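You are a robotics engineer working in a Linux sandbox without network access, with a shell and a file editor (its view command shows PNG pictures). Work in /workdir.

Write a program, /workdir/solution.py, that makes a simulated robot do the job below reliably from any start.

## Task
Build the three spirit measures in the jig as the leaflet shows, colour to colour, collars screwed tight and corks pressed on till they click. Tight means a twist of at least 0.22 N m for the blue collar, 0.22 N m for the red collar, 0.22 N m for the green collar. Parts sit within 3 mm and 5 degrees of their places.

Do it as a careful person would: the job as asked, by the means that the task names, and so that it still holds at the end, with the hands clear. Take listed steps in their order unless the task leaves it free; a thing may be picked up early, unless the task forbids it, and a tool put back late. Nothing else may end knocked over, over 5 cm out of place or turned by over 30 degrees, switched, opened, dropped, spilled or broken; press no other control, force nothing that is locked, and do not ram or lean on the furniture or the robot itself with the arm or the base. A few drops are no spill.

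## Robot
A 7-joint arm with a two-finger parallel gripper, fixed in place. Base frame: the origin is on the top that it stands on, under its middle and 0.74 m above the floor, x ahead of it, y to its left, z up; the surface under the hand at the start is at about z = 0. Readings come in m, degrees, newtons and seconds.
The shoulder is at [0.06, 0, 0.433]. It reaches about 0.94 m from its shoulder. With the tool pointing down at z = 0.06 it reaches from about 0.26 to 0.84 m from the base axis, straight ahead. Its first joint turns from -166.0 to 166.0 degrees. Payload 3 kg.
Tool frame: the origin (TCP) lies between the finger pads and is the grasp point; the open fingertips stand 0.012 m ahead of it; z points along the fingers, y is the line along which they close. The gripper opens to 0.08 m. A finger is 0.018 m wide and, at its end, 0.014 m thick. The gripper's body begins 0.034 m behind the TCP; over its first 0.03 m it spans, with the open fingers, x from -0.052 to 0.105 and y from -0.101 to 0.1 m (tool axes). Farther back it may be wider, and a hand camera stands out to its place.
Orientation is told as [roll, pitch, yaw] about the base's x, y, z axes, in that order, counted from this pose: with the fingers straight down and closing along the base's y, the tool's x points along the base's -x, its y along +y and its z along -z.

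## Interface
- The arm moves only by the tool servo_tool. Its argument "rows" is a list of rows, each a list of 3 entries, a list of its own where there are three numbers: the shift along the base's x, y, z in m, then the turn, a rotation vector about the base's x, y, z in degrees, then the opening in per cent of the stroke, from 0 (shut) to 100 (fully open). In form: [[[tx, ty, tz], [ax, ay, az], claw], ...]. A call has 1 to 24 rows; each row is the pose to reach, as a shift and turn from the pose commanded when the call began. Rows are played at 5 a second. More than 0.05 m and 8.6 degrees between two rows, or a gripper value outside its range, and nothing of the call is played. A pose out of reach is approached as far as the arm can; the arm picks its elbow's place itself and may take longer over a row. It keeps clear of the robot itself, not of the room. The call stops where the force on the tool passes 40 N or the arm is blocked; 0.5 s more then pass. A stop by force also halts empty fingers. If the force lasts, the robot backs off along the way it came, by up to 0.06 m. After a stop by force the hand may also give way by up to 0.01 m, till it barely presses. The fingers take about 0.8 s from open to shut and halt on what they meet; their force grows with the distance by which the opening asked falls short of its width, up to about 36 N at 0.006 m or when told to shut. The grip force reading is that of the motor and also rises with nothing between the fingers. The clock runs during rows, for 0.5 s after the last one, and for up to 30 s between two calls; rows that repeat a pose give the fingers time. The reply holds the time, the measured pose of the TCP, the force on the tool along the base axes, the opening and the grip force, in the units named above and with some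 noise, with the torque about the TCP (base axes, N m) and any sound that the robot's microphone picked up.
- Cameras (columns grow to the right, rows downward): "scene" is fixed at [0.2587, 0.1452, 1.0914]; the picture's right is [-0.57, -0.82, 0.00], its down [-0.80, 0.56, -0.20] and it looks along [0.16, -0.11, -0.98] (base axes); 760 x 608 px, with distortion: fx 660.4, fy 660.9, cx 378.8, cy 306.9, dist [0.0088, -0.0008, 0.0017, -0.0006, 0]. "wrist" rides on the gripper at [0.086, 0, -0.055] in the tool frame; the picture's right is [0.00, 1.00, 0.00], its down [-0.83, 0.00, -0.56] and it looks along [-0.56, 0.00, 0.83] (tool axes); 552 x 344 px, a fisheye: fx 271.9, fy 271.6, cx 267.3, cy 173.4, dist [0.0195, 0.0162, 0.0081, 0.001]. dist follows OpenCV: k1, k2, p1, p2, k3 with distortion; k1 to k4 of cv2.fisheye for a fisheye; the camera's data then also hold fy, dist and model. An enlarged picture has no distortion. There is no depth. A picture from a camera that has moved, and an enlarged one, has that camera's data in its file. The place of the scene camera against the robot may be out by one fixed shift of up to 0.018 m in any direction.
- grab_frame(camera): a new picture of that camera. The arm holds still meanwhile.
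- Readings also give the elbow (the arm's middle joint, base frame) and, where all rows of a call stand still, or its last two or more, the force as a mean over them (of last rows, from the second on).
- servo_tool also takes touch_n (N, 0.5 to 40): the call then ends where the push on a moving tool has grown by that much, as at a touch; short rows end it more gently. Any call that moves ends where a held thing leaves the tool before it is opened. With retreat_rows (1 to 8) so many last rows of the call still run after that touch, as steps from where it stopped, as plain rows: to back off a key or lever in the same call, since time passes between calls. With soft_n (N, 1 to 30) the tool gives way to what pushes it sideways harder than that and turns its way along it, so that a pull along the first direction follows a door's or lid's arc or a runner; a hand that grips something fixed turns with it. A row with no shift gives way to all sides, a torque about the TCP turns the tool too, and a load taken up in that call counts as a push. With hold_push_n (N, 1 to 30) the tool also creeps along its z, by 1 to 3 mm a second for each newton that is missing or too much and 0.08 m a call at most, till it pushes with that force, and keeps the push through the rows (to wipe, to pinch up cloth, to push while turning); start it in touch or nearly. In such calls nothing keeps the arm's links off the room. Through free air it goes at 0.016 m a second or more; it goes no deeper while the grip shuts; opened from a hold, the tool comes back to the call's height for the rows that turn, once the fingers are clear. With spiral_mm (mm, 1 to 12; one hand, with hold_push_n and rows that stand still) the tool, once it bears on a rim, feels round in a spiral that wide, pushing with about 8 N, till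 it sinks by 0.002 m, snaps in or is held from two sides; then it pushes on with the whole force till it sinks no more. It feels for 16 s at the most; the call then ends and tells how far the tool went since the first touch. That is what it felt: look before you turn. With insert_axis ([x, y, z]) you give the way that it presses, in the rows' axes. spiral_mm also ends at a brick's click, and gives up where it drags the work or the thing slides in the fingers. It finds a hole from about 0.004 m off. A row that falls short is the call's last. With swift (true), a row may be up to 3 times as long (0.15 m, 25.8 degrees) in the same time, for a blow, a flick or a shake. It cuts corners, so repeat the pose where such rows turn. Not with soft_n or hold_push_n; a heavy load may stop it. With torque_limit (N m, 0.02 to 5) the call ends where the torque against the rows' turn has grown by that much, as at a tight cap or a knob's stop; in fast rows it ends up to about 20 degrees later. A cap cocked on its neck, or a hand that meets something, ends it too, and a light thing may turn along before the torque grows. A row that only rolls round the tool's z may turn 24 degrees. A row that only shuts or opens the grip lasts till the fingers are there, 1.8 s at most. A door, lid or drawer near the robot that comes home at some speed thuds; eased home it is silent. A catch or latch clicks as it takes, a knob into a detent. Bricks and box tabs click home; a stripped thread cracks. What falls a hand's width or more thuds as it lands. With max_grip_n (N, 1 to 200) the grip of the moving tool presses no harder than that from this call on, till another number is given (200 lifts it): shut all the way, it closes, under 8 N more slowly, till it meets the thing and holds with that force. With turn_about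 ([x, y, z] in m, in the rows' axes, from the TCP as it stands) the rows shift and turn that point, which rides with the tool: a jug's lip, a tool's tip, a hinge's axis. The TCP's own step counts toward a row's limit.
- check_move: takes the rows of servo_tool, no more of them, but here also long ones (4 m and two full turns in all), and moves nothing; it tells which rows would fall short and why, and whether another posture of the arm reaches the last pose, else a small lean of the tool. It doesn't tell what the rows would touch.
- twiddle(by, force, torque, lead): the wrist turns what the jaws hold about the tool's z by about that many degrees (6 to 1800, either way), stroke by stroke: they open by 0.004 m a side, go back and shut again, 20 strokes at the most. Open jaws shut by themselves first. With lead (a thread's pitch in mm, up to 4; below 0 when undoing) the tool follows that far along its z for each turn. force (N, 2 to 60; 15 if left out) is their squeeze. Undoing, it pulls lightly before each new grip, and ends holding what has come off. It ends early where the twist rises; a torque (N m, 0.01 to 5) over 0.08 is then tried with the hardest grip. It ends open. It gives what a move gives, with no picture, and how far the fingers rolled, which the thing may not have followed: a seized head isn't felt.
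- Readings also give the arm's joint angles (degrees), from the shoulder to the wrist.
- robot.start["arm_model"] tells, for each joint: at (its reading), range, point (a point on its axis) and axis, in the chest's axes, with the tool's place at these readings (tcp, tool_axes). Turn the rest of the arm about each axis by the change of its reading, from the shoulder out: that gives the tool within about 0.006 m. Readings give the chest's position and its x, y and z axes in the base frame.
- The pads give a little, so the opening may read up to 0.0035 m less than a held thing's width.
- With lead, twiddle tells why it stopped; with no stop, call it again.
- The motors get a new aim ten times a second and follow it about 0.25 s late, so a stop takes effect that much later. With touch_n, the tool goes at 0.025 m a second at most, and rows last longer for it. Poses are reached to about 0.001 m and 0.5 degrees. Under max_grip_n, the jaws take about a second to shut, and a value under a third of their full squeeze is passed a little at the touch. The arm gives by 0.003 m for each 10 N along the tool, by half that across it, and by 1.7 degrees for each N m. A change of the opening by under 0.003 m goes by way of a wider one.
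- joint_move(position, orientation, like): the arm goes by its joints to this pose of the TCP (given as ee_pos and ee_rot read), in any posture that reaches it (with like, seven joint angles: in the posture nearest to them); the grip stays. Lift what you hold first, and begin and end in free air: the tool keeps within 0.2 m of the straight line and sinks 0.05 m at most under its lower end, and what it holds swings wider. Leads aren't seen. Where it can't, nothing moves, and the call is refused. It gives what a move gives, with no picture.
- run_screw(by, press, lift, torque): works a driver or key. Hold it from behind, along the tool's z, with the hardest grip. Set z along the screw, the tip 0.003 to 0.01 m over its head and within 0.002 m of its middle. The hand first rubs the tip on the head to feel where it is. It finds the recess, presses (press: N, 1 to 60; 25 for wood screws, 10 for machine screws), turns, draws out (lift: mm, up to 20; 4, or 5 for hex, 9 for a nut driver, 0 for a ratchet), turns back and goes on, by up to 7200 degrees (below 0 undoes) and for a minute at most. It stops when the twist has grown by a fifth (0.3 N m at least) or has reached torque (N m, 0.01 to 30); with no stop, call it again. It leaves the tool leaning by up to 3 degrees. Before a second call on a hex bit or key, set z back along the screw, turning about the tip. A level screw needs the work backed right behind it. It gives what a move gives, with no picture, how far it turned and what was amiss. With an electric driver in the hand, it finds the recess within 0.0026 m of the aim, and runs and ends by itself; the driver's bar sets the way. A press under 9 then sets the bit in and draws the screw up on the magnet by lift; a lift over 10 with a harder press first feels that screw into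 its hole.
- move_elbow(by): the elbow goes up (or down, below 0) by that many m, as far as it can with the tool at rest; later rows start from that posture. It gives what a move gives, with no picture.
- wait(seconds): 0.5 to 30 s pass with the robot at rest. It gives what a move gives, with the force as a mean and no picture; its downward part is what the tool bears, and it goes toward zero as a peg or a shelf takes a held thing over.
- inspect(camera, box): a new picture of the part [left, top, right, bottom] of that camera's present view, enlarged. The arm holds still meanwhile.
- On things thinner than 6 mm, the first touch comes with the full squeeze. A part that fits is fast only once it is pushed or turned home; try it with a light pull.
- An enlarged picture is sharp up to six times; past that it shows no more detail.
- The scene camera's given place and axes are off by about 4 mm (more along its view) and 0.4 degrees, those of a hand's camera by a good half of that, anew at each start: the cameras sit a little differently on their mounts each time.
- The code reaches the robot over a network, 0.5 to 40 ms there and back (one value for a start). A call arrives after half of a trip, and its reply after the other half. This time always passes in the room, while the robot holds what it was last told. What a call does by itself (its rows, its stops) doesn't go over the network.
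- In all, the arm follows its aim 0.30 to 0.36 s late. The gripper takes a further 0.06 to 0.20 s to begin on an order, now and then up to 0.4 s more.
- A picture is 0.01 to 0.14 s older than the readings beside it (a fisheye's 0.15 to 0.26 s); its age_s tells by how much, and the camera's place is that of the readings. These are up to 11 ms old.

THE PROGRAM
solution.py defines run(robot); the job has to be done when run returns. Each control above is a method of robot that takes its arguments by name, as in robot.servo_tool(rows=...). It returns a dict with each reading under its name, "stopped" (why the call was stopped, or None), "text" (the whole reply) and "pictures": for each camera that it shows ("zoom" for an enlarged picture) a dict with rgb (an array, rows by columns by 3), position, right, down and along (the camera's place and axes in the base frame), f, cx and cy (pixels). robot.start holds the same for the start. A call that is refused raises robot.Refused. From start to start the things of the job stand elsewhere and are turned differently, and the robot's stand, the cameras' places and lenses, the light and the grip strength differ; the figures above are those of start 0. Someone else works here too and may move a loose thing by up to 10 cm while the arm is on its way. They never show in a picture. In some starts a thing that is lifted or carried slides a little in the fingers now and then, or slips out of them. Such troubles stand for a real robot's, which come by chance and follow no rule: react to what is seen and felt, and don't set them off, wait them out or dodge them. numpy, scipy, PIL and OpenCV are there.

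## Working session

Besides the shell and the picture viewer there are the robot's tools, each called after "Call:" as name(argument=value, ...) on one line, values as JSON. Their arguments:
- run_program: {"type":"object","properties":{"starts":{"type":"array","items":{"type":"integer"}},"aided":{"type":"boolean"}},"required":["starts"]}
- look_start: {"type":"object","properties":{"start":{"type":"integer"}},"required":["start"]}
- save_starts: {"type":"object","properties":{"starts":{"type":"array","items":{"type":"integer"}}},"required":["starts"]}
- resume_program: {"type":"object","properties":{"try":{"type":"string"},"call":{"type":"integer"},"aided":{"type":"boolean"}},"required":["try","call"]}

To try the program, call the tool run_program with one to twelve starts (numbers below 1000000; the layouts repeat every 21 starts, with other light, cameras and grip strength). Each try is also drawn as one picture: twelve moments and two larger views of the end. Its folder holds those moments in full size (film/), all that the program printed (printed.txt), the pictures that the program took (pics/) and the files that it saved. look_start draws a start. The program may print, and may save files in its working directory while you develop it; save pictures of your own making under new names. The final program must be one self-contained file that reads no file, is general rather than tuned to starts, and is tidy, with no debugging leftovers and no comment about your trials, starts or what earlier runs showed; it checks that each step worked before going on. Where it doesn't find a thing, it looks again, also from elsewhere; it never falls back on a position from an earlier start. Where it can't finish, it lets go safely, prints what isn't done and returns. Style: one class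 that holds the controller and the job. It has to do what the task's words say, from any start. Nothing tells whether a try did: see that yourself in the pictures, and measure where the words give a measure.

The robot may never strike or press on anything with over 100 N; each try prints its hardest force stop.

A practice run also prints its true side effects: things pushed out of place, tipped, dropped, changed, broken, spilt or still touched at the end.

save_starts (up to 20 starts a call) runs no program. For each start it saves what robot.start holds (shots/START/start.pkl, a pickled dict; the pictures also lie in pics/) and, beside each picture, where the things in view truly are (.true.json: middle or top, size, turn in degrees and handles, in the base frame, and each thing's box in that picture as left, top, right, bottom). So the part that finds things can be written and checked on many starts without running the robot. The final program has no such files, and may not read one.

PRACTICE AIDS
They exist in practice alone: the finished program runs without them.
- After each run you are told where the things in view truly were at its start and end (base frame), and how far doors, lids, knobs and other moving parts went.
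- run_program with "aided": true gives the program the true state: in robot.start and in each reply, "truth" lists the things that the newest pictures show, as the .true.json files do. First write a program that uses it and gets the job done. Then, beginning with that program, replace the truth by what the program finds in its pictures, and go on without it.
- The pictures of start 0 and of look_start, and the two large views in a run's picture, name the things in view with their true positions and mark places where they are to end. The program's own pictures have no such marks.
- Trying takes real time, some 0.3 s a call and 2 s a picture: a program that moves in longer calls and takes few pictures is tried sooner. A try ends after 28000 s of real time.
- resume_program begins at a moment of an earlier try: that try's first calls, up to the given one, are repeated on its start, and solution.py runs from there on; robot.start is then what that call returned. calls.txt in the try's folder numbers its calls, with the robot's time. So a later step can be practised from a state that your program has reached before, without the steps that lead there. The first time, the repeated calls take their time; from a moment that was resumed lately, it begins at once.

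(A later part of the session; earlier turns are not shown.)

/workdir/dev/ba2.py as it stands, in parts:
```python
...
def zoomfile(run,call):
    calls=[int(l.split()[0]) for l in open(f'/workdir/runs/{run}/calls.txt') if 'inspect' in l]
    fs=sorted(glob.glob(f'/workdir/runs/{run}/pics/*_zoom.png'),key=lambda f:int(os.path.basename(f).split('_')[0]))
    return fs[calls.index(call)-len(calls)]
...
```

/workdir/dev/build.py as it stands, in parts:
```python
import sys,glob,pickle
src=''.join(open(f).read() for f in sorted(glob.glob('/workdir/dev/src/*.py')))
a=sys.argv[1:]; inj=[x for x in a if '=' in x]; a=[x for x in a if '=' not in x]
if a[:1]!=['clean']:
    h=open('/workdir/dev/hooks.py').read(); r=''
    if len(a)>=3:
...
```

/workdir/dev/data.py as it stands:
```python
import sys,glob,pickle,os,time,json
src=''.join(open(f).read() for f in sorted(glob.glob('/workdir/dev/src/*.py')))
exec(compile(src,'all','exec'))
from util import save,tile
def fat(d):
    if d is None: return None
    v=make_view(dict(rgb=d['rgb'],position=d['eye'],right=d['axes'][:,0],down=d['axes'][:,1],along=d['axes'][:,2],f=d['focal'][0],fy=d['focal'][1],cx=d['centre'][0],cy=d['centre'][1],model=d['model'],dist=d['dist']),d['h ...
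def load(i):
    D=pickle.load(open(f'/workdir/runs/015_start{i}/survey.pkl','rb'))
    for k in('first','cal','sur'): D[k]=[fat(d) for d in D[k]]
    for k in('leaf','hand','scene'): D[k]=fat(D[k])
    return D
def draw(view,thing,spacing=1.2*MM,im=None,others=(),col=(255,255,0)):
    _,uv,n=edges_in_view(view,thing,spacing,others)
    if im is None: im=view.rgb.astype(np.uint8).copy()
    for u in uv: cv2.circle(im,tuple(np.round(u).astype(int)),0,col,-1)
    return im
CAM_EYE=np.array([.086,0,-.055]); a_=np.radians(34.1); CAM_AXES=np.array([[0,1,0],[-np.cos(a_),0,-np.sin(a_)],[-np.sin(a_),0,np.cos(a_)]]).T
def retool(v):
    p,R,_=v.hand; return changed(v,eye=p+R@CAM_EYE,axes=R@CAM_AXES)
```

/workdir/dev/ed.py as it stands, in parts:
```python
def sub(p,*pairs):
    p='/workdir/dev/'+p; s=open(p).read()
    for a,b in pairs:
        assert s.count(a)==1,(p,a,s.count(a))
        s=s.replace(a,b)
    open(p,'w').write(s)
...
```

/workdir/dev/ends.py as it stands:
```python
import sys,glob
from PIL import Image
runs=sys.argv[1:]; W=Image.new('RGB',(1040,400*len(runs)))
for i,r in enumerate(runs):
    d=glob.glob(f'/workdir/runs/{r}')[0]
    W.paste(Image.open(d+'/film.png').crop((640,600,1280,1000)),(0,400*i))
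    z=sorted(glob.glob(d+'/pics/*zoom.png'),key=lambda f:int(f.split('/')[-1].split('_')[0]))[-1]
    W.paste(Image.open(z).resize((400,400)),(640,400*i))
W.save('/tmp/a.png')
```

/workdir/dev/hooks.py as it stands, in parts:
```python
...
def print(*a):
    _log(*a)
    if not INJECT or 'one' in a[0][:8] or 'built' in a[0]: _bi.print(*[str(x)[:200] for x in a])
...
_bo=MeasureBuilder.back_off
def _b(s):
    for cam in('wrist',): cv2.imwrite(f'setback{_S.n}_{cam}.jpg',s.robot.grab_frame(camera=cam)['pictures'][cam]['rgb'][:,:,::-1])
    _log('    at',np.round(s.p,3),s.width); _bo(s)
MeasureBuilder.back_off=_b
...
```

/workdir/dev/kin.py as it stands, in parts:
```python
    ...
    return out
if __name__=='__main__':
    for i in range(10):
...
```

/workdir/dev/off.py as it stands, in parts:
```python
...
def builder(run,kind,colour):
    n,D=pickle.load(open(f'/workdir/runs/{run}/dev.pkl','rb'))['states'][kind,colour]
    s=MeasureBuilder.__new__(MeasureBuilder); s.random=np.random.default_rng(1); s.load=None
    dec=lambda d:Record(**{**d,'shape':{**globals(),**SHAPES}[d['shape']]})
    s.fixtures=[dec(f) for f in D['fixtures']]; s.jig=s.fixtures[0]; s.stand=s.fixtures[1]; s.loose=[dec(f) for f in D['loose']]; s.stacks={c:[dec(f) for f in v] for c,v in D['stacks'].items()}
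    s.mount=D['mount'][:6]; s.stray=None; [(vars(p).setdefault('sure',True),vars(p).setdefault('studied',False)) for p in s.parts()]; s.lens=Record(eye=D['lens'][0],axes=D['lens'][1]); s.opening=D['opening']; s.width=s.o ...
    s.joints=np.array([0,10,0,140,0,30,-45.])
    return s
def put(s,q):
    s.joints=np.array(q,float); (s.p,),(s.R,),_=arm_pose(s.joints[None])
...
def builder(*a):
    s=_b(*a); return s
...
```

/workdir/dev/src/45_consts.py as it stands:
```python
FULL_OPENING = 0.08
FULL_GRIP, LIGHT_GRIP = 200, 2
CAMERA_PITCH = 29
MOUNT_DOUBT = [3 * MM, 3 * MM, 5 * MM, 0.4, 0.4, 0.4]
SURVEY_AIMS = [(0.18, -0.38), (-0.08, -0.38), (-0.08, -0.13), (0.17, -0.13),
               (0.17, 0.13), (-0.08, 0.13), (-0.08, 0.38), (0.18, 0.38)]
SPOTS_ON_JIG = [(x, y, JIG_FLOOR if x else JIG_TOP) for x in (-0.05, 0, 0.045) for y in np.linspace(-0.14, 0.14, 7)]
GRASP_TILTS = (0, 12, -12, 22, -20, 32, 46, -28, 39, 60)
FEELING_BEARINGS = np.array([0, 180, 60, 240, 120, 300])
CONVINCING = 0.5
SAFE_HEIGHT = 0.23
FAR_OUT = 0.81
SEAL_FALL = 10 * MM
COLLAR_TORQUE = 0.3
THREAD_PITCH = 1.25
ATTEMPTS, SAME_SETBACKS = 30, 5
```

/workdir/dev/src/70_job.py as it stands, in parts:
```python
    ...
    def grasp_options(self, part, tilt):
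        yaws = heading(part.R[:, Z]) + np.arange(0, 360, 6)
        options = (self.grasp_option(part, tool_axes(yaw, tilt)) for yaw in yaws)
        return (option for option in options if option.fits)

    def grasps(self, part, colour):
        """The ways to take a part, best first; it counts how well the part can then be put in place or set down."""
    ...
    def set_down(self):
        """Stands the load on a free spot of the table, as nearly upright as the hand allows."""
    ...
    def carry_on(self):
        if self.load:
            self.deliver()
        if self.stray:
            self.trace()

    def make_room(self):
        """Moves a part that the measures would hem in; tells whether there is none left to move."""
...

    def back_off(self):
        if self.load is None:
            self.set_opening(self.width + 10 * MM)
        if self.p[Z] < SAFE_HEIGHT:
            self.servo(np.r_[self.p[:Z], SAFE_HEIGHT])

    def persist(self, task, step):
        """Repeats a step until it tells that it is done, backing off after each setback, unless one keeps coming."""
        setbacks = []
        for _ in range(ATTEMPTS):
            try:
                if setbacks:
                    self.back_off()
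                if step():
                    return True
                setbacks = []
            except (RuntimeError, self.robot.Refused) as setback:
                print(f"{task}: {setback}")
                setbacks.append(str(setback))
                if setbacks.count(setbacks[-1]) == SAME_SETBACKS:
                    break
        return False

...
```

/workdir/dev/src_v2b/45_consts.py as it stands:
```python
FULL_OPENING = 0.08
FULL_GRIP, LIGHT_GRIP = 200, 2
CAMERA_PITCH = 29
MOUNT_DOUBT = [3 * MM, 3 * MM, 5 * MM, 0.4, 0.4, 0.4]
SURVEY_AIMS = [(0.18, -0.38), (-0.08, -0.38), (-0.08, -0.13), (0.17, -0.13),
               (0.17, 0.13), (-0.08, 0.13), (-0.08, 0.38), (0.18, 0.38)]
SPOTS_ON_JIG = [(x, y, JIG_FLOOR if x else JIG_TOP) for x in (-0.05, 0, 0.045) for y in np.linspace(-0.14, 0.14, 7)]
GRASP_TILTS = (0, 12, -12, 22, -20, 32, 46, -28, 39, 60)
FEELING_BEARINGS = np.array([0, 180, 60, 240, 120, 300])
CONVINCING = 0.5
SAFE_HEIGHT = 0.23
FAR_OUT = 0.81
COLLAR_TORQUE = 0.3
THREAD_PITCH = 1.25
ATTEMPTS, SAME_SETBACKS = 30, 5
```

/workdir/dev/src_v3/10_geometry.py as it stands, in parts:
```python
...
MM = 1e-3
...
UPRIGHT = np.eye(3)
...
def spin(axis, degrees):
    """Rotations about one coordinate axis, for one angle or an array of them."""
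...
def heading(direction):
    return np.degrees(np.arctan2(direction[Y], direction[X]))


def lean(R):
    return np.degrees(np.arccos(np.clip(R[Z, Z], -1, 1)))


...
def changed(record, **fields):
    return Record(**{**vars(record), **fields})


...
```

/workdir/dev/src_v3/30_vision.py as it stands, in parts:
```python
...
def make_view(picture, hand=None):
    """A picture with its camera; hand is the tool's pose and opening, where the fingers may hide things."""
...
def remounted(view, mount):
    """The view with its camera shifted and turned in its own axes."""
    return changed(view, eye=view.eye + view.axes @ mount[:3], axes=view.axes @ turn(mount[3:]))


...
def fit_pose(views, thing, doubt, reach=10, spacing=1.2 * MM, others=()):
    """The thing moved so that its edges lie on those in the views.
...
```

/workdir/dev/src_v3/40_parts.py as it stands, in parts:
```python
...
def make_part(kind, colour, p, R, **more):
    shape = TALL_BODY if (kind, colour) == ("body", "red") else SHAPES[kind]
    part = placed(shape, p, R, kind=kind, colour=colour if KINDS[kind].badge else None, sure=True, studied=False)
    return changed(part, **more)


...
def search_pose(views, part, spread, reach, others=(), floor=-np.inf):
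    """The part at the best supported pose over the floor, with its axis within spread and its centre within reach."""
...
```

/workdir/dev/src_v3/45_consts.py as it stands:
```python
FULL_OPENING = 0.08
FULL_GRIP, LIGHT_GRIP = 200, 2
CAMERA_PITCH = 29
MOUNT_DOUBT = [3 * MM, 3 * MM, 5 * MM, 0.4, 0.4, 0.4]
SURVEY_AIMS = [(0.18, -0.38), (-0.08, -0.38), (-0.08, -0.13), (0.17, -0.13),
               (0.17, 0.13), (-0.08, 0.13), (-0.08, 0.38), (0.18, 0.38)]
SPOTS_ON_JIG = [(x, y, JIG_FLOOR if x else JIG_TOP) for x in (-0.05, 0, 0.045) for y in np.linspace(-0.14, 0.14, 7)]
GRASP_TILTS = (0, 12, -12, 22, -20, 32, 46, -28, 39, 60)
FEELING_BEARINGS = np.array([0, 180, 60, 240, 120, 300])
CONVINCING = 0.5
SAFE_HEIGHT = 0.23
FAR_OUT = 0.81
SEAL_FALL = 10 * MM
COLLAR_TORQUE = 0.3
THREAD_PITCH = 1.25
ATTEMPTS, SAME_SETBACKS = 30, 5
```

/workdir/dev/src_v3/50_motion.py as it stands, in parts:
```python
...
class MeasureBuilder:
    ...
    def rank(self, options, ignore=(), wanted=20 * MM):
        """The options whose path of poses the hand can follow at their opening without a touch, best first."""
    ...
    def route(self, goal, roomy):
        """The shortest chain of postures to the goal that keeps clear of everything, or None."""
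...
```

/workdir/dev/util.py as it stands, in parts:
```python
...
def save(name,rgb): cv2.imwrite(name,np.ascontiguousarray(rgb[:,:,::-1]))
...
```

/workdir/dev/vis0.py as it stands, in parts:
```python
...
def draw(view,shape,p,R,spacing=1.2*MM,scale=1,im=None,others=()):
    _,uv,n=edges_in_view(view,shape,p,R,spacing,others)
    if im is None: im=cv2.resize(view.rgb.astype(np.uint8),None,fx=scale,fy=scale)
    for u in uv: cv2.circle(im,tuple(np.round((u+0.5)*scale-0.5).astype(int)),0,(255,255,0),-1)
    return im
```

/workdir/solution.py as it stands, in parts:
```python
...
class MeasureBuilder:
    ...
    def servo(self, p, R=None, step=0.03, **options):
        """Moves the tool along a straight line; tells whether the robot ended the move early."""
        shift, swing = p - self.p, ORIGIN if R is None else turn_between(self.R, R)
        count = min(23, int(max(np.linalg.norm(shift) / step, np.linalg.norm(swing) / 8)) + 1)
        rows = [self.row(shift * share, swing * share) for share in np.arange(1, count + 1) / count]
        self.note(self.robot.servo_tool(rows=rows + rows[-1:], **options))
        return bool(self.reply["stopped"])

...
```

View /tmp/a.png

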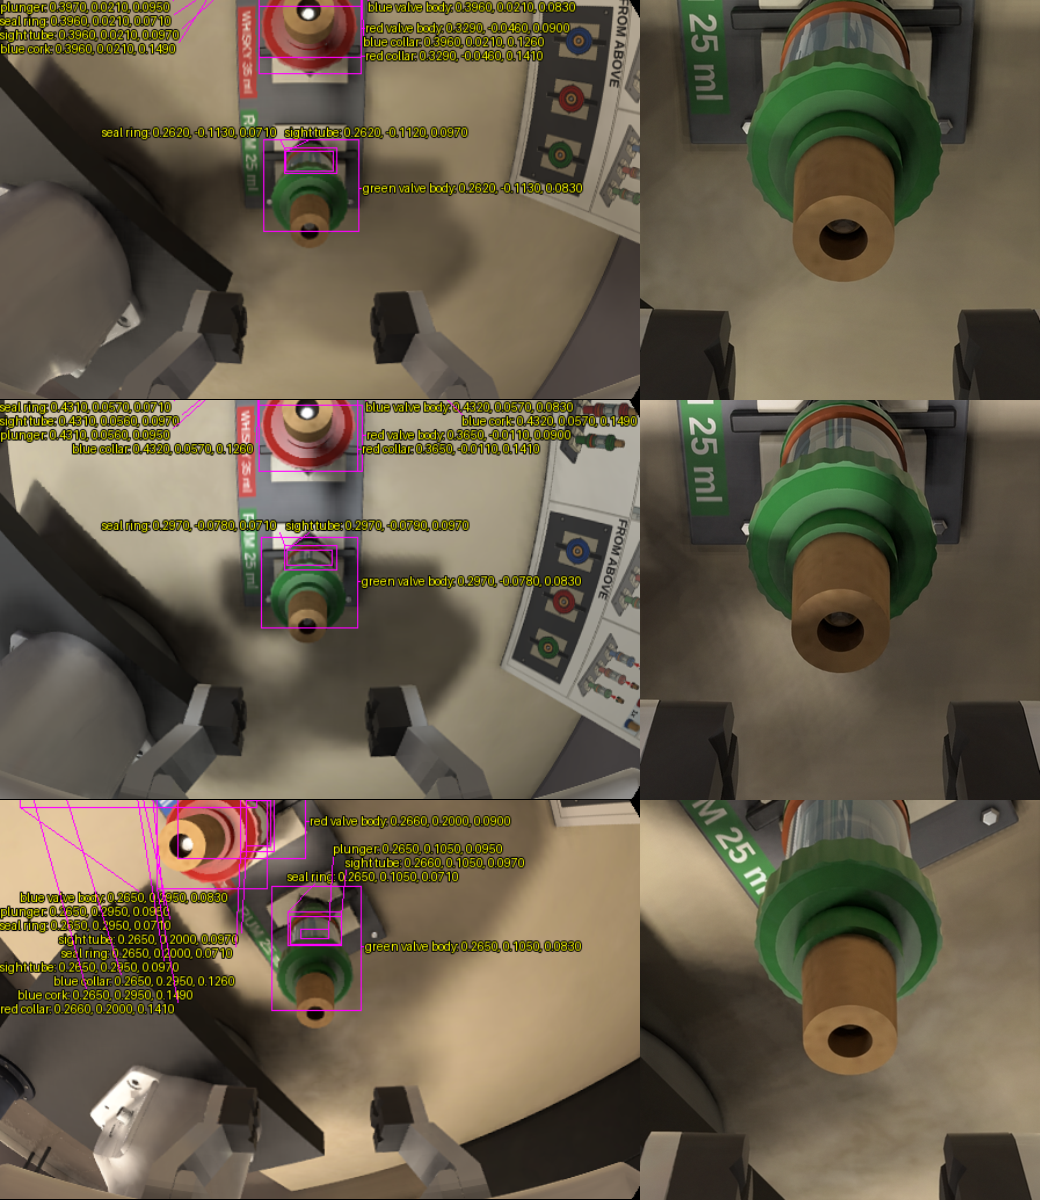

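```bash
cd /workdir/dev; cat > /tmp/e.py <<'EOF'
import sys; sys.path.insert(0,'/workdir/dev')
from ed import *
J='src/70_job.py'
sub(J,
('''    def back_off(self):
''','''    def back_off(self, height=SAFE_HEIGHT):
'''),
('''        if self.p[Z] < SAFE_HEIGHT:
            self.servo(np.r_[self.p[:Z], SAFE_HEIGHT])
''','''        if self.p[Z] < height:
            self.servo(np.r_[self.p[:Z], height])
'''),
('''        self.back_off()
        if self.load:
            self.set_down()
        self.stray = None
''','''        if self.load:
            self.back_off()
            self.set_down()
        self.back_off(CLEAR_HEIGHT)
        self.stray = None
'''))
sub('src/45_consts.py',('SAFE_HEIGHT = 0.23','SAFE_HEIGHT, CLEAR_HEIGHT = 0.23, 0.36'))
sub('hooks.py',('def _b(s):','def _b(s,*a):'),('s.width); _bo(s)','s.width); _bo(s,*a)'))
EOF
python /tmp/e.py; python build.py clean; cp ../solution.py final_v4.py
```

```text
(no output)
```

Call:
run_program(starts=[14,15,16,17])

```text
start 14: the program ran to its end; ended at 1667 s after 870 calls; force stops 0; side effects: none; picture: runs/041_start14/film.png
truly, at the start (base frame, m): blue valve body middle [0.569, 0.332, 0.075], turned 91.0 degrees; seal ring middle [0.699, 0.11, 0.004], turned 26.0 degrees; plunger middle [0.258, 0.085, 0.013], turned -92.0 degrees; sight tube middle [0.297, -0.21, 0.022], turned -137.0 degrees; red valve body middle [0.381, 0.258, 0.082], turned -33.0 degrees; seal ring middle [0.716, 0.316, 0.004], turned -42.0 degrees; plunger middle [0.62, 0.117, 0.013], turned 1.0 degrees; sight tube middle [0.514, -0.008, 0.022], turned 69.0 degrees; spacer ring middle [0.462, -0.176, 0.011], turned -87.0 degrees; green valve body middle [0.635, 0.02, 0.075], turned 119.0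 degrees; seal ring middle [0.519, 0.246, 0.004], turned -92.0 degrees; plunger middle [0.732, 0.174, 0.013], turned 179.0 degrees; sight tube middle [0.295, -0.418, 0.022], turned -134.0 degrees; blue collar middle [0.373, -0.201, 0.007], turned -55.0 degrees; blue cork middle [-0.014, -0.238, 0.015], turned 164.0 degrees; red collar middle [0.204, -0.066, 0.007], turned -178.0 degrees
truly, at the end (base frame, m): blue valve body middle [0.466, 0.092, 0.083], turned 46.0 degrees; seal ring middle [0.4, 0.025, 0.071], turned 66.0 degrees; plunger middle [0.467, 0.093, 0.095], turned 77.0 degrees; sight tube middle [0.4, 0.025, 0.097], turned -85.0 degrees; red valve body middle [0.4, 0.025, 0.09], turned -134.0 degrees; seal ring middle [0.332, -0.042, 0.071], turned -12.0 degrees; plunger middle [0.399, 0.025, 0.095], turned 28.0 degrees; sight tube middle [0.466, 0.093, 0.097], turned 36.0 degrees; spacer ring middle [0.4, 0.025, 0.123], turned -41.0 degrees; green valve body middle [0.333, -0.043, 0.083], turned -134.0 degrees; seal ring middle [0.466, 0.092, 0.071], turned 178.0 degrees; plunger middle [0.332, -0.043, 0.095], turned -31.0 degrees; sight tube middle [0.333, -0.042, 0.097], turned 2.0 degrees; blue collar middle [0.466, 0.092, 0.126], turned -21.0 degrees; blue cork middle [0.466, 0.092, 0.149], turned 26.0 degrees; red collar middle [0.4, 0.025, 0.141], turned 146.0 degrees
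The three measures are built.

start 15: the program ran to its end; ended at 1653 s after 914 calls; force stops 0; side effects: none; picture: runs/041_start15/film.png
truly, at the start (base frame, m): blue valve body middle [0.603, 0.087, 0.075], turned 44.0 degrees; seal ring middle [0.423, 0.289, 0.004], turned -114.0 degrees; plunger middle [0.48, 0.211, 0.013], turned -134.0 degrees; sight tube middle [0.456, -0.085, 0.022], turned -64.0 degrees; red valve body middle [0.513, -0.126, 0.082], turned 150.0 degrees; seal ring middle [0.831, 0.106, 0.004], turned 178.0 degrees; plunger middle [0.532, 0.013, 0.013], turned 150.0 degrees; sight tube middle [0.374, -0.391, 0.022], turned 114.0 degrees; spacer ring middle [0.325, -0.165, 0.011], turned 78.0 degrees; green valve body middle [0.853, 0.28, 0.075], turned -79.0 degrees; seal ring middle [0.744, 0.291, 0.004], turned -118.0 degrees; plunger middle [0.575, 0.254, 0.013], turned 95.0 degrees; sight tube middle [0.126, -0.304, 0.022], turned -86.0 degrees; blue collar middle [0.107, -0.39, 0.007], turned -45.0 degrees; blue cork middle [0.39, -0.318, 0.015], turned -14.0 degrees; red collar middle [0.219, -0.004, 0.007], turned -135.0 degrees
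truly, at the end (base frame, m): blue valve body middle [0.467, 0.092, 0.083], turned 46.0 degrees; seal ring middle [0.467, 0.093, 0.071], turned -177.0 degrees; plunger middle [0.399, 0.025, 0.095], turned -172.0 degrees; sight tube middle [0.467, 0.092, 0.097], turned -96.0 degrees; red valve body middle [0.399, 0.025, 0.09], turned 46.0 degrees; seal ring middle [0.331, -0.042, 0.071], turned -105.0 degrees; plunger middle [0.466, 0.092, 0.095], turned 122.0 degrees; sight tube middle [0.399, 0.025, 0.097], turned 155.0 degrees; spacer ring middle [0.399, 0.025, 0.123], turned 99.0 degrees; green valve body middle [0.332, -0.042, 0.083], turned -134.0 degrees; seal ring middle [0.399, 0.025, 0.071], turned -60.0 degrees; plunger middle [0.331, -0.042, 0.095], turned -132.0 degrees; sight tube middle [0.331, -0.043, 0.097], turned -25.0 degrees; blue collar middle [0.467, 0.092, 0.126], turned 55.0 degrees; blue cork middle [0.467, 0.092, 0.149], turned 60.0 degrees; red collar middle [0.399, 0.025, 0.141], turned 60.0 degrees
red seal: the seal caught on its way down
The three measures are built.

start 16: the program ran to its end; ended at 1597 s after 865 calls; force stops 0; side effects: none; picture: runs/041_start16/film.png
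truly, at the start (base frame, m): blue valve body middle [0.73, 0.149, 0.075], turned 151.0 degrees; seal ring middle [0.625, 0.371, 0.004], turned 134.0 degrees; plunger middle [0.423, -0.115, 0.013], turned 83.0 degrees; sight tube middle [0.343, -0.358, 0.022], turned -21.0 degrees; red valve body middle [0.841, 0.077, 0.082], turned 38.0 degrees; seal ring middle [0.545, 0.261, 0.004], turned -98.0 degrees; plunger middle [0.608, 0.009, 0.013], turned 88.0 degrees; sight tube middle [0.358, -0.148, 0.022], turned 177.0 degrees; spacer ring middle [0.23, -0.276, 0.011], turned -36.0 degrees; green valve body middle [0.589, 0.099, 0.075], turned 149.0 degrees; seal ring middle [0.762, 0.354, 0.004], turned 145.0 degrees; plunger middle [0.665, 0.064, 0.013], turned 61.0 degrees; sight tube middle [0.215, -0.404, 0.022], turned 43.0 degrees; blue collar middle [0.232, 0.086, 0.007], turned 174.0 degrees; blue cork middle [0.28, -0.426, 0.015], turned 17.0 degrees; red collar middle [0.312, -0.2, 0.007], turned 62.0 degrees
truly, at the end (base frame, m): blue valve body middle [0.467, 0.092, 0.083], turned -134.0 degrees; seal ring middle [0.4, 0.024, 0.071], turned -43.0 degrees; plunger middle [0.468, 0.092, 0.095], turned 108.0 degrees; sight tube middle [0.4, 0.024, 0.097], turned 60.0 degrees; red valve body middle [0.4, 0.025, 0.09], turned -136.0 degrees; seal ring middle [0.468, 0.091, 0.071], turned 154.0 degrees; sight tube middle [0.467, 0.091, 0.097], turned 121.0 degrees; green valve body middle [0.333, -0.043, 0.083], turned -134.0 degrees; seal ring middle [0.332, -0.043, 0.071], turned -167.0 degrees; plunger middle [0.333, -0.042, 0.095], turned 154.0 degrees; sight tube middle [0.332, -0.042, 0.097], turned -38.0 degrees; blue collar middle [0.467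, 0.092, 0.126], turned 2.0 degrees; blue cork middle [0.467, 0.092, 0.149], turned 98.0 degrees; red collar middle [0.4, 0.025, 0.141], turned 85.0 degrees; red cork middle [0.4, 0.025, 0.164], turned 38.0 degrees; green collar middle [0.333, -0.043, 0.126], turned -146.0 degrees
blue cork: the cork is not in the fingers
The three measures are built.

start 17: the program ran to its end; ended at 2575 s after 1477 calls; force stops 0; side effects: none; picture: runs/041_start17/film.png
truly, at the start (base frame, m): blue valve body middle [0.045, 0.315, 0.075], turned -173.0 degrees; seal ring middle [0.285, 0.272, 0.004], turned -70.0 degrees; plunger middle [0.462, 0.173, 0.013], turned -2.0 degrees; sight tube middle [0.267, -0.102, 0.022], turned 61.0 degrees; red valve body middle [0.479, 0.519, 0.082], turned 33.0 degrees; seal ring middle [0.41, 0.382, 0.004], turned 57.0 degrees; plunger middle [0.325, 0.335, 0.013], turned 56.0 degrees; sight tube middle [0.426, -0.255, 0.022], turned 33.0 degrees; spacer ring middle [0.441, -0.138, 0.011], turned 77.0 degrees; green valve body middle [0.431, 0.293, 0.075], turned -50.0 degrees; seal ring middle [0.178, 0.549, 0.004], turned -124.0 degrees; plunger middle [0.156, 0.327, 0.013], turned 69.0 degrees; sight tube middle [0.345, -0.363, 0.022], turned -74.0 degrees; blue collar middle [0.313, -0.261, 0.007], turned -140.0 degrees; blue cork middle [0.378, 0.123, 0.015], turned 79.0 degrees; red collar middle [0.344, -0.154, 0.007], turned -70.0 degrees
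truly, at the end (base frame, m): blue valve body middle [0.265, 0.195, 0.083], turned -89.0 degrees; seal ring middle [0.265, 0.195, 0.071], turned -99.0 degrees; plunger middle [0.265, 0.195, 0.095], turned -136.0 degrees; sight tube middle [0.264, 0.195, 0.097], turned 50.0 degrees; red valve body middle [0.265, 0.1, 0.09], turned 91.0 degrees; seal ring middle [0.265, 0.101, 0.071], turned 162.0 degrees; plunger middle [0.265, 0.1, 0.095], turned 9.0 degrees; sight tube middle [0.264, 0.1, 0.097], turned 55.0 degrees; spacer ring middle [0.264, 0.1, 0.123], turned 143.0 degrees; green valve body middle [0.266, 0.005, 0.083], turned 91.0 degrees; seal ring middle [0.266, 0.005, 0.071], turned -144.0 degrees; plunger middle [0.266, 0.005, 0.095], turned -35.0 degrees; sight tube middle [0.265, 0.005, 0.097], turned -118.0 degrees; blue collar middle [0.265, 0.195, 0.126], turned 44.0 degrees; blue cork middle [0.265, 0.195, 0.149], turned -73.0 degrees; red collar middle [0.265, 0.1, 0.141], turned -154.0 degrees
making room: the cork is not where it was
blue tube: the tube is not in the fingers
green tube: the tube caught on its way down
green tube: the tube caught on its way down
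green tube: the tube caught on its way down
green cork: there is no way to the cork
green cork: there is no way to the cork
green cork: there is no way to the cork
green cork: there is no way to the cork
green cork: there is no way to the cork
Not done: green cork
```

View /workdir/runs/041_start17/film.png

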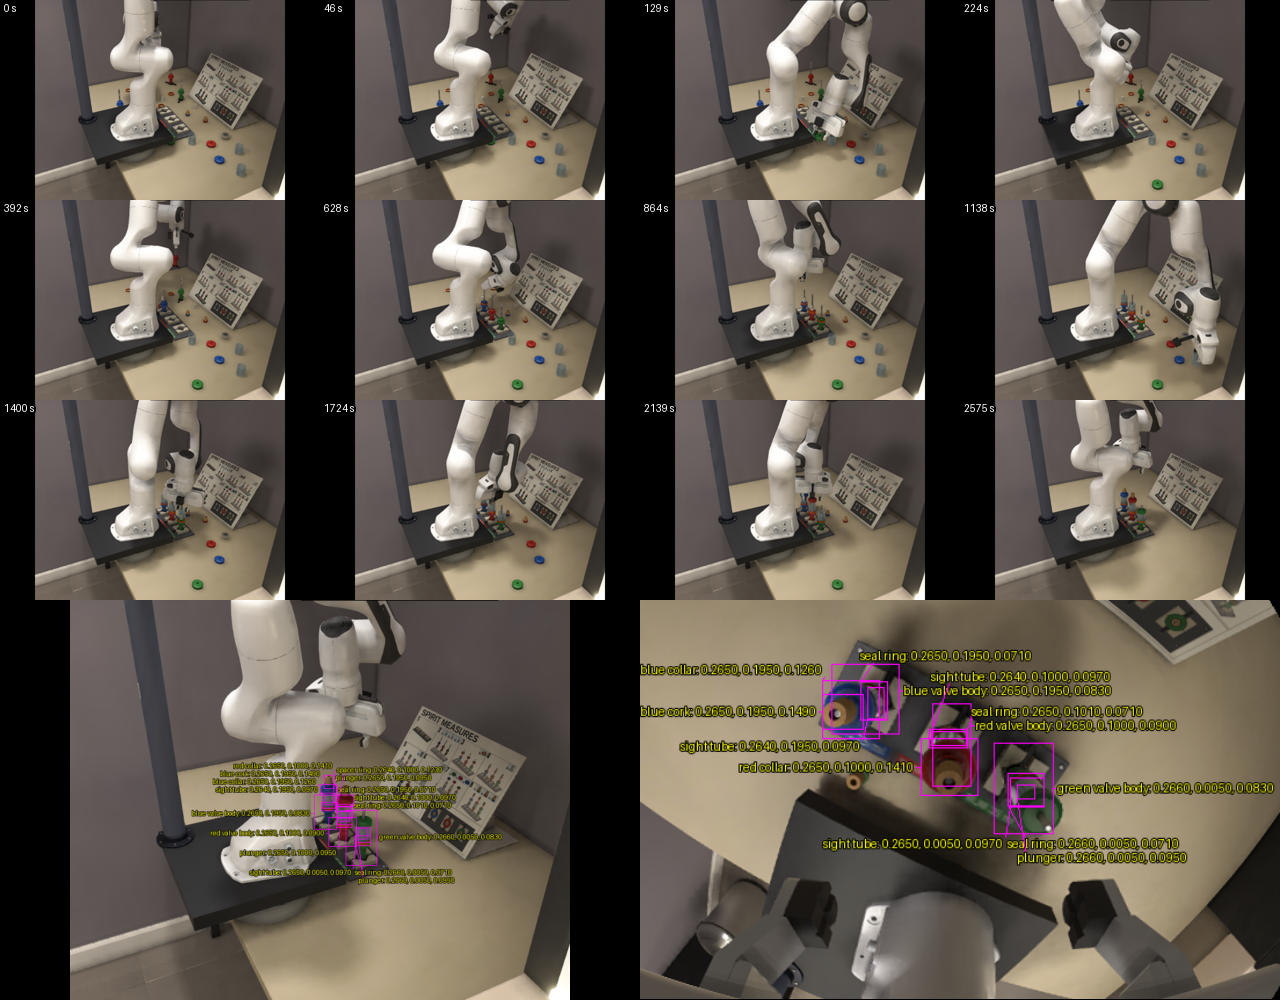

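```bash
cd /workdir/dev; python ends.py 041_start14 041_start15 041_start16; ls ../runs/041_start17/pics | grep png | tr '\n' ' ' | sed 's/_zoom.png//g'
```

```text
000_scene.png 000_wrist.png 001_wrist.png 003_scene.png 004_wrist.png 008 012 017 020 024 027 031 034 038 042 047 053 058 062 070 100 103 107 1112 1115 1118 1121 1124 1127 112 115 1162 1174 1178 1193 119 1203 1209 1238 1246 1252 1257 1260 127 1299 1306 1337 133 1344 1369 136 1396 1409 140 1415 1418 1455 1462 146 1488 1498 1503 151 1523 1531 158 164 182 192 200 234 243 250 281 298 305 317 331 335 338 344 350 368 380 387 413 421 426 456 464 471 486 494 500 540 548 553 569 572 576 583 589 593 596 600 618 626 630 652 663 669 699 826 954 
```

View /tmp/a.png

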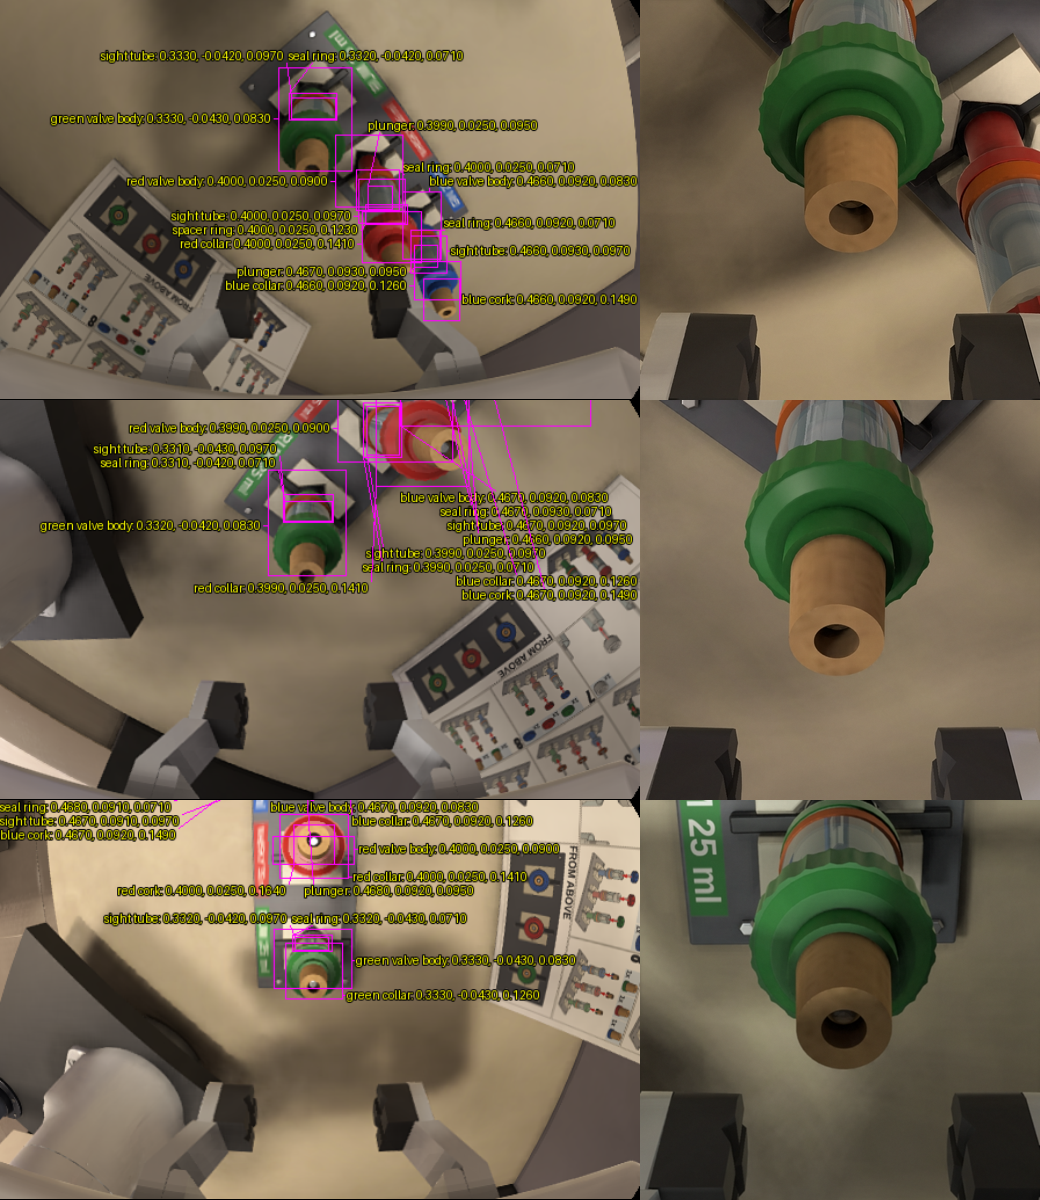

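Call:
save_starts(starts=[17])

```text
shots/17: start.pkl, pics/000_scene.true.json, pics/000_wrist.true.json
```

```bash
cd /workdir/dev; cat > pics.py <<'EOF'
import sys,glob,json
from PIL import Image,ImageDraw
d='/workdir/runs/'+sys.argv[1]; ns=sys.argv[2:]; c=min(len(ns),5); S=1300//max(c,3)
W=Image.new('RGB',(S*c,S*((len(ns)+c-1)//c)))
for i,n in enumerate(ns):
    f=glob.glob(f'{d}/pics/{int(n):03d}_*.png')[0]; im=Image.open(f).convert('RGB'); im.thumbnail((S,S))
    J=json.load(open(f[:-3]+'json')); ImageDraw.Draw(im).text((3,3),n+' '+str([round(x,2) for x in J['position']]),fill=(255,255,0))
    W.paste(im,(S*(i%c),S*(i//c)))
W.save('/tmp/a.png')
EOF
python pics.py 041_start17 27 31 34 47 53 58 62 70 100 103 107 112 115 119 127 133 136 140 146 151 158 164 182 192 200; sed -n 60,175p ../runs/041_start17/calls.txt | awk '{printf "%s:%s ", $1, substr($4,1,1)}'
```

```text
60:s 61:s 62:s 63:j 64:j 65:j 66:j 67:j 68:j 69:j 70:j 71:j 72:j 73:s 74:s 75:s 76:s 77:s 78:j 79:j 80:j 81:w 82:i 83:j 84:w 85:i 86:j 87:w 88:i 89:j 90:j 91:w 92:i 93:j 94:w 95:i 96:j 97:w 98:i 99:j 100:j 101:j 102:j 103:s 104:w 105:i 106:s 107:s 108:j 109:w 110:i 111:j 112:w 113:i 114:j 115:w 116:i 117:j 118:j 119:j 120:w 121:i 122:j 123:j 124:j 125:w 126:i 127:j 128:j 129:j 130:j 131:w 132:i 133:j 134:j 135:s 136:w 137:i 138:s 139:s 140:s 141:s 142:s 143:j 144:j 145:j 146:j 147:j 148:j 149:j 150:j 151:j 152:j 153:w 154:i 155:s 156:s 157:s 158:s 159:s 160:s 161:s 162:w 163:i 164:j 165:j 166:j 167:j 168:s 169:w 170:i 171:s 172:s 173:s 174:j 175:j 
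```

View /tmp/a.png

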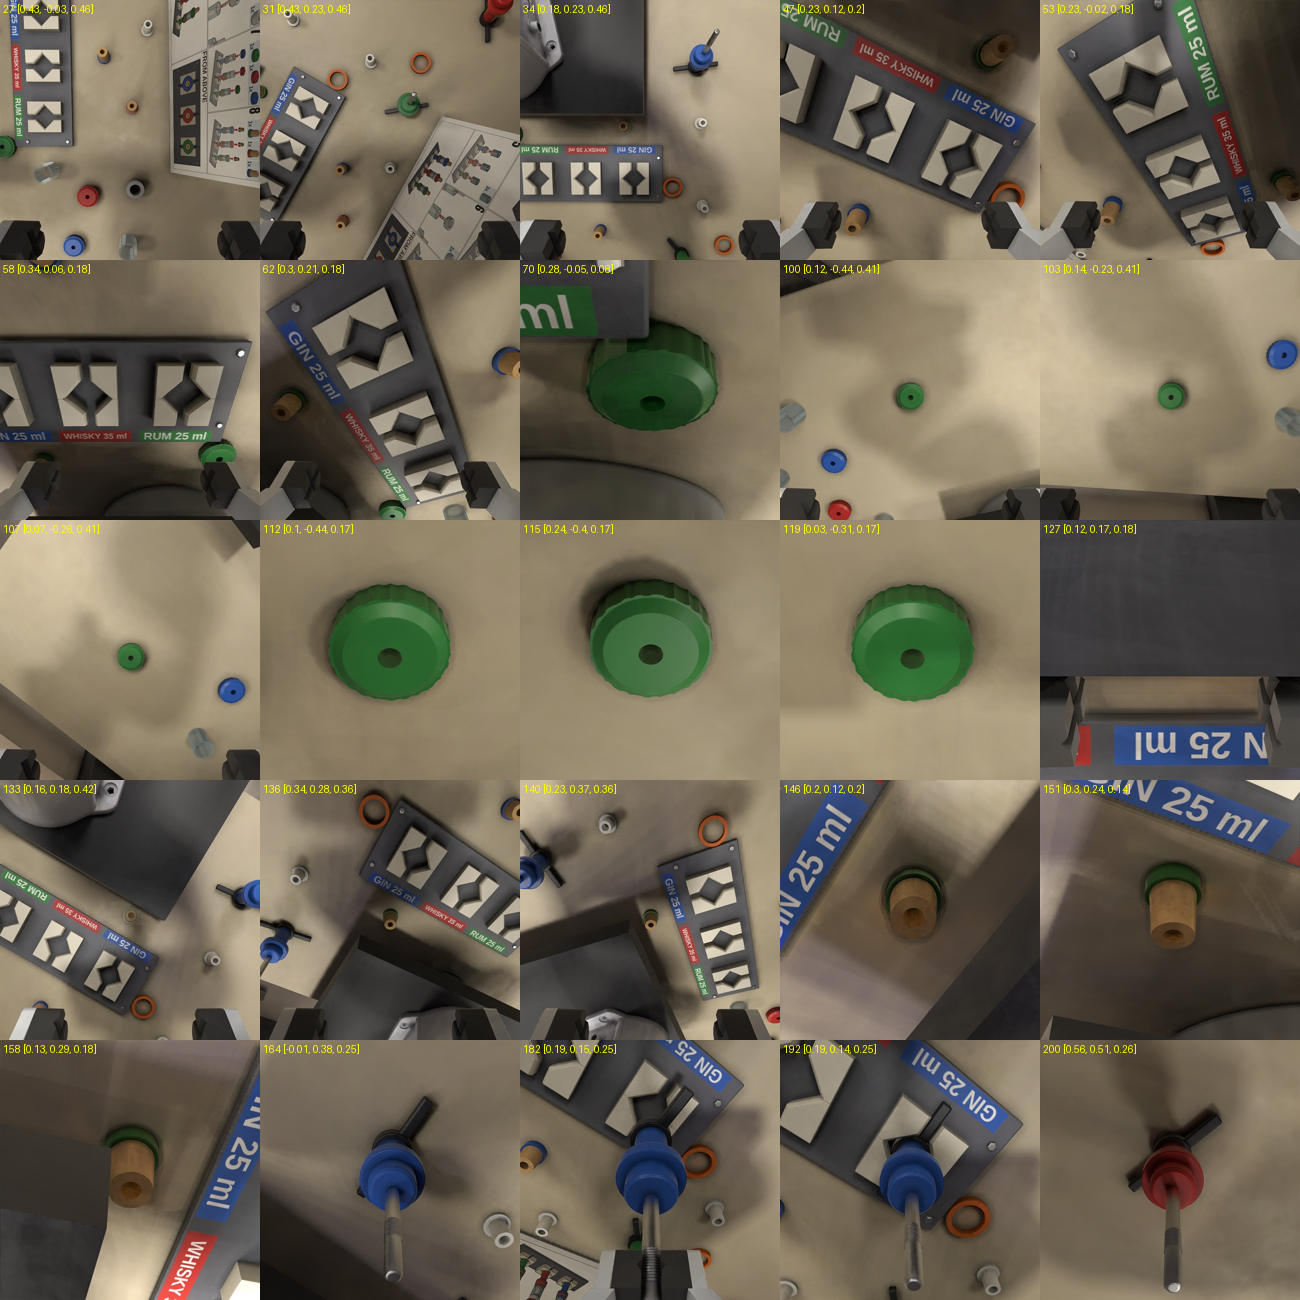

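```bash
cd /workdir/dev; python - <<'EOF'
import json
for c in('scene','wrist'):
    T=json.load(open(f'/workdir/shots/17/pics/000_{c}.true.json')); T=T if isinstance(T,list) else T.get('things')
    print([(t['name'],t['centre']) for t in T if 'cork' in t['name'] or 'collar' in t['name']])
EOF
cat > t29.py <<'EOF'
from off import *
def picview(run,n):
    f=glob.glob(f'/workdir/runs/{run}/pics/{n:03d}_*.png')[0]; J=json.load(open(f[:-3]+'json'))
    return make_view({**J,'rgb':np.array(Image.open(f).convert('RGB'))})
def relayout(b,x,y,yaw):
    R=spin(Z,yaw)@b.jig.R.T; p0=b.jig.p.copy()
    for f in b.fixtures:
        if f is not b.stand: f.p=np.array([x,y,0])+R@(f.p-p0); f.R=R@f.R
    b.loose=[]; return b
if __name__=='__main__':
    b=relayout(builder('039_start6','body','red'),0.265,0.1,0); put(b,[0,10,0,140,0,30,-45.]); b.width=0.05
    views=[picview('041_start17',n) for n in(146,151,158)]
    g=make_part('cork','green',[0.165,0.17,0],UPRIGHT)
    f=search_pose(views,g,180,[11*MM]*3,[b.jig,b.stand],floor=0); print(f.p,lean(f.R),f.support)
    for part in (changed(f,p=f.p*[1,1,0],R=UPRIGHT),f):
        b.loose=[part]
        for tilt in GRASP_TILTS:
            r=b.rank(b.grasp_options(part,tilt),[part]); print(tilt,[(round(heading(-o.path[0][1][:,X])),round(o.gap*1e3,1)) for o in r[:8]])
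        G=b.grasps(part,None); print(len(G),[b.route(o.joints,False) is not None for o in G[:5]])
EOF
python t29.py
```

```text
[('blue collar', [0.313, -0.261, 0.007]), ('blue cork', [0.378, 0.123, 0.015]), ('red collar', [0.344, -0.154, 0.007])]
[('blue collar', [0.313, -0.261, 0.007]), ('blue cork', [0.378, 0.123, 0.015]), ('red collar', [0.344, -0.154, 0.007])]
[0.159 0.174 0.002] 22.090473982692235 0.4221467847522531
0 []
12 []
-12 []
22 []
-20 []
32 []
46 []
-28 []
39 []
60 []
0 []
0 []
12 []
-12 []
22 []
-20 []
32 [(1, np.float64(4.1)), (-5, np.float64(1.4))]
46 []
-28 []
39 [(1, np.float64(3.6))]
60 []
3 [True, True, True]
```

```bash
cd /workdir/dev; cat ../runs/041_start17/pics/146_zoom.json | tr -d ' \n' | cut -c1-500; echo; cat > t30.py <<'EOF'
from t29 import *
b=relayout(builder('039_start6','body','red'),0.265,0.1,0); put(b,[0,10,0,140,0,30,-45.]); b.width=0.05
cal=[picview('041_start17',n) for n in(8,47,53,58,62)]
J=fit_pose(cal,b.jig,[6*MM,6*MM,0,0,0,2,*MOUNT_DOUBT],30,2.5*MM,[b.stand]); print(J.p,J.support,J.mount)
views=[remounted(picview('041_start17',n),J.mount) for n in(146,151,158)]
g=make_part('cork','green',[0.165,0.17,0],UPRIGHT)
f=search_pose(views,g,180,[11*MM]*3,[b.jig,b.stand],floor=0); print(f.p*1e3,lean(f.R),f.support)
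save('/tmp/a.png',np.hstack([draw(v,f) for v in views])) if 0 else Image.fromarray(np.hstack([draw(v,b.stand,im=draw(v,f)) for v in views])).save('/tmp/a.png')
for kind in ('cork','collar','seal','plunger','tube','spacer'):
  for x in (0.14,0.15,0.155,0.16,0.165,0.17,0.175):
    part=make_part(kind,'green',[x,0.172,0],UPRIGHT); b.loose=[part]; out=[]
    for tilt in GRASP_TILTS:
        r=b.rank(b.grasp_options(part,tilt),[part])
        if r: o=max(r,key=lambda o:o.gap); out.append((tilt,round(heading(-o.path[0][1][:,X])),float(round(o.gap*1e3,1))))
    print(kind,x,out)
EOF
python t30.py
```

```text
{"position":[0.199,0.1207,0.2028],"right":[-0.8258,-0.564,-0.0081],"down":[-0.5132,0.7455,0.4254],"along":[-0.2338,0.3553,-0.905],"f":962.9,"cx":276.9,"cy":376.8,"age_s":0.173}

[0.264 0.1   0.   ] 0.8824721188701597 [-0.001  0.003  0.002  0.044  0.164  0.044]
[161.95  175.247  -0.519] 0.2219065777527561 0.7512531639458012
cork 0.14 []
cork 0.15 []
cork 0.155 []
cork 0.16 []
cork 0.165 [(32, 0, 4.0), (39, 0, 3.5)]
cork 0.17 [(32, 0, 4.7), (39, 0, 4.9)]
cork 0.175 [(32, -6, 4.7), (-28, 180, 1.9), (39, -12, 4.9)]
collar 0.14 []
collar 0.15 []
collar 0.155 []
collar 0.16 []
collar 0.165 []
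collar 0.17 []
collar 0.175 []
seal 0.14 []
seal 0.15 []
seal 0.155 []
seal 0.16 []
seal 0.165 []
seal 0.17 []
seal 0.175 []
plunger 0.14 []
plunger 0.15 []
plunger 0.155 []
plunger 0.16 []
plunger 0.165 [(32, 0, 4.0), (39, 0, 3.5)]
plunger 0.17 [(32, 0, 6.7), (39, 0, 6.9)]
plunger 0.175 [(32, -6, 6.7), (-28, 180, 1.9), (39, -6, 6.9)]
tube 0.14 []
tube 0.15 []
tube 0.155 []
tube 0.16 []
tube 0.165 [(22, 0, 5.2), (-20, 180, 1.7), (32, 0, 4.0), (46, 0, 3.1), (-28, 180, 4.4), (39, 0, 3.5), (60, 0, 3.1)]
tube 0.17 [(12, 6, 4.0), (22, 0, 10.2), (-20, 180, 1.7), (32, 0, 9.0), (46, 0, 8.1), (-28, 180, 8.0), (39, 0, 8.5), (60, 6, 1.2)]
tube 0.175 [(12, 6, 8.9), (22, 0, 15.2), (-20, 180, 4.0), (32, 0, 14.0), (46, 0, 13.1), (-28, 180, 9.9), (39, 0, 13.5), (60, 6, 1.2)]
spacer 0.14 []
spacer 0.15 []
spacer 0.155 []
spacer 0.16 []
spacer 0.165 [(32, 0, 3.7), (39, 0, 3.5)]
spacer 0.17 [(32, 0, 3.7), (39, 0, 3.9)]
spacer 0.175 [(32, 12, 3.7), (-28, 180, 1.3), (39, -12, 3.9)]
```

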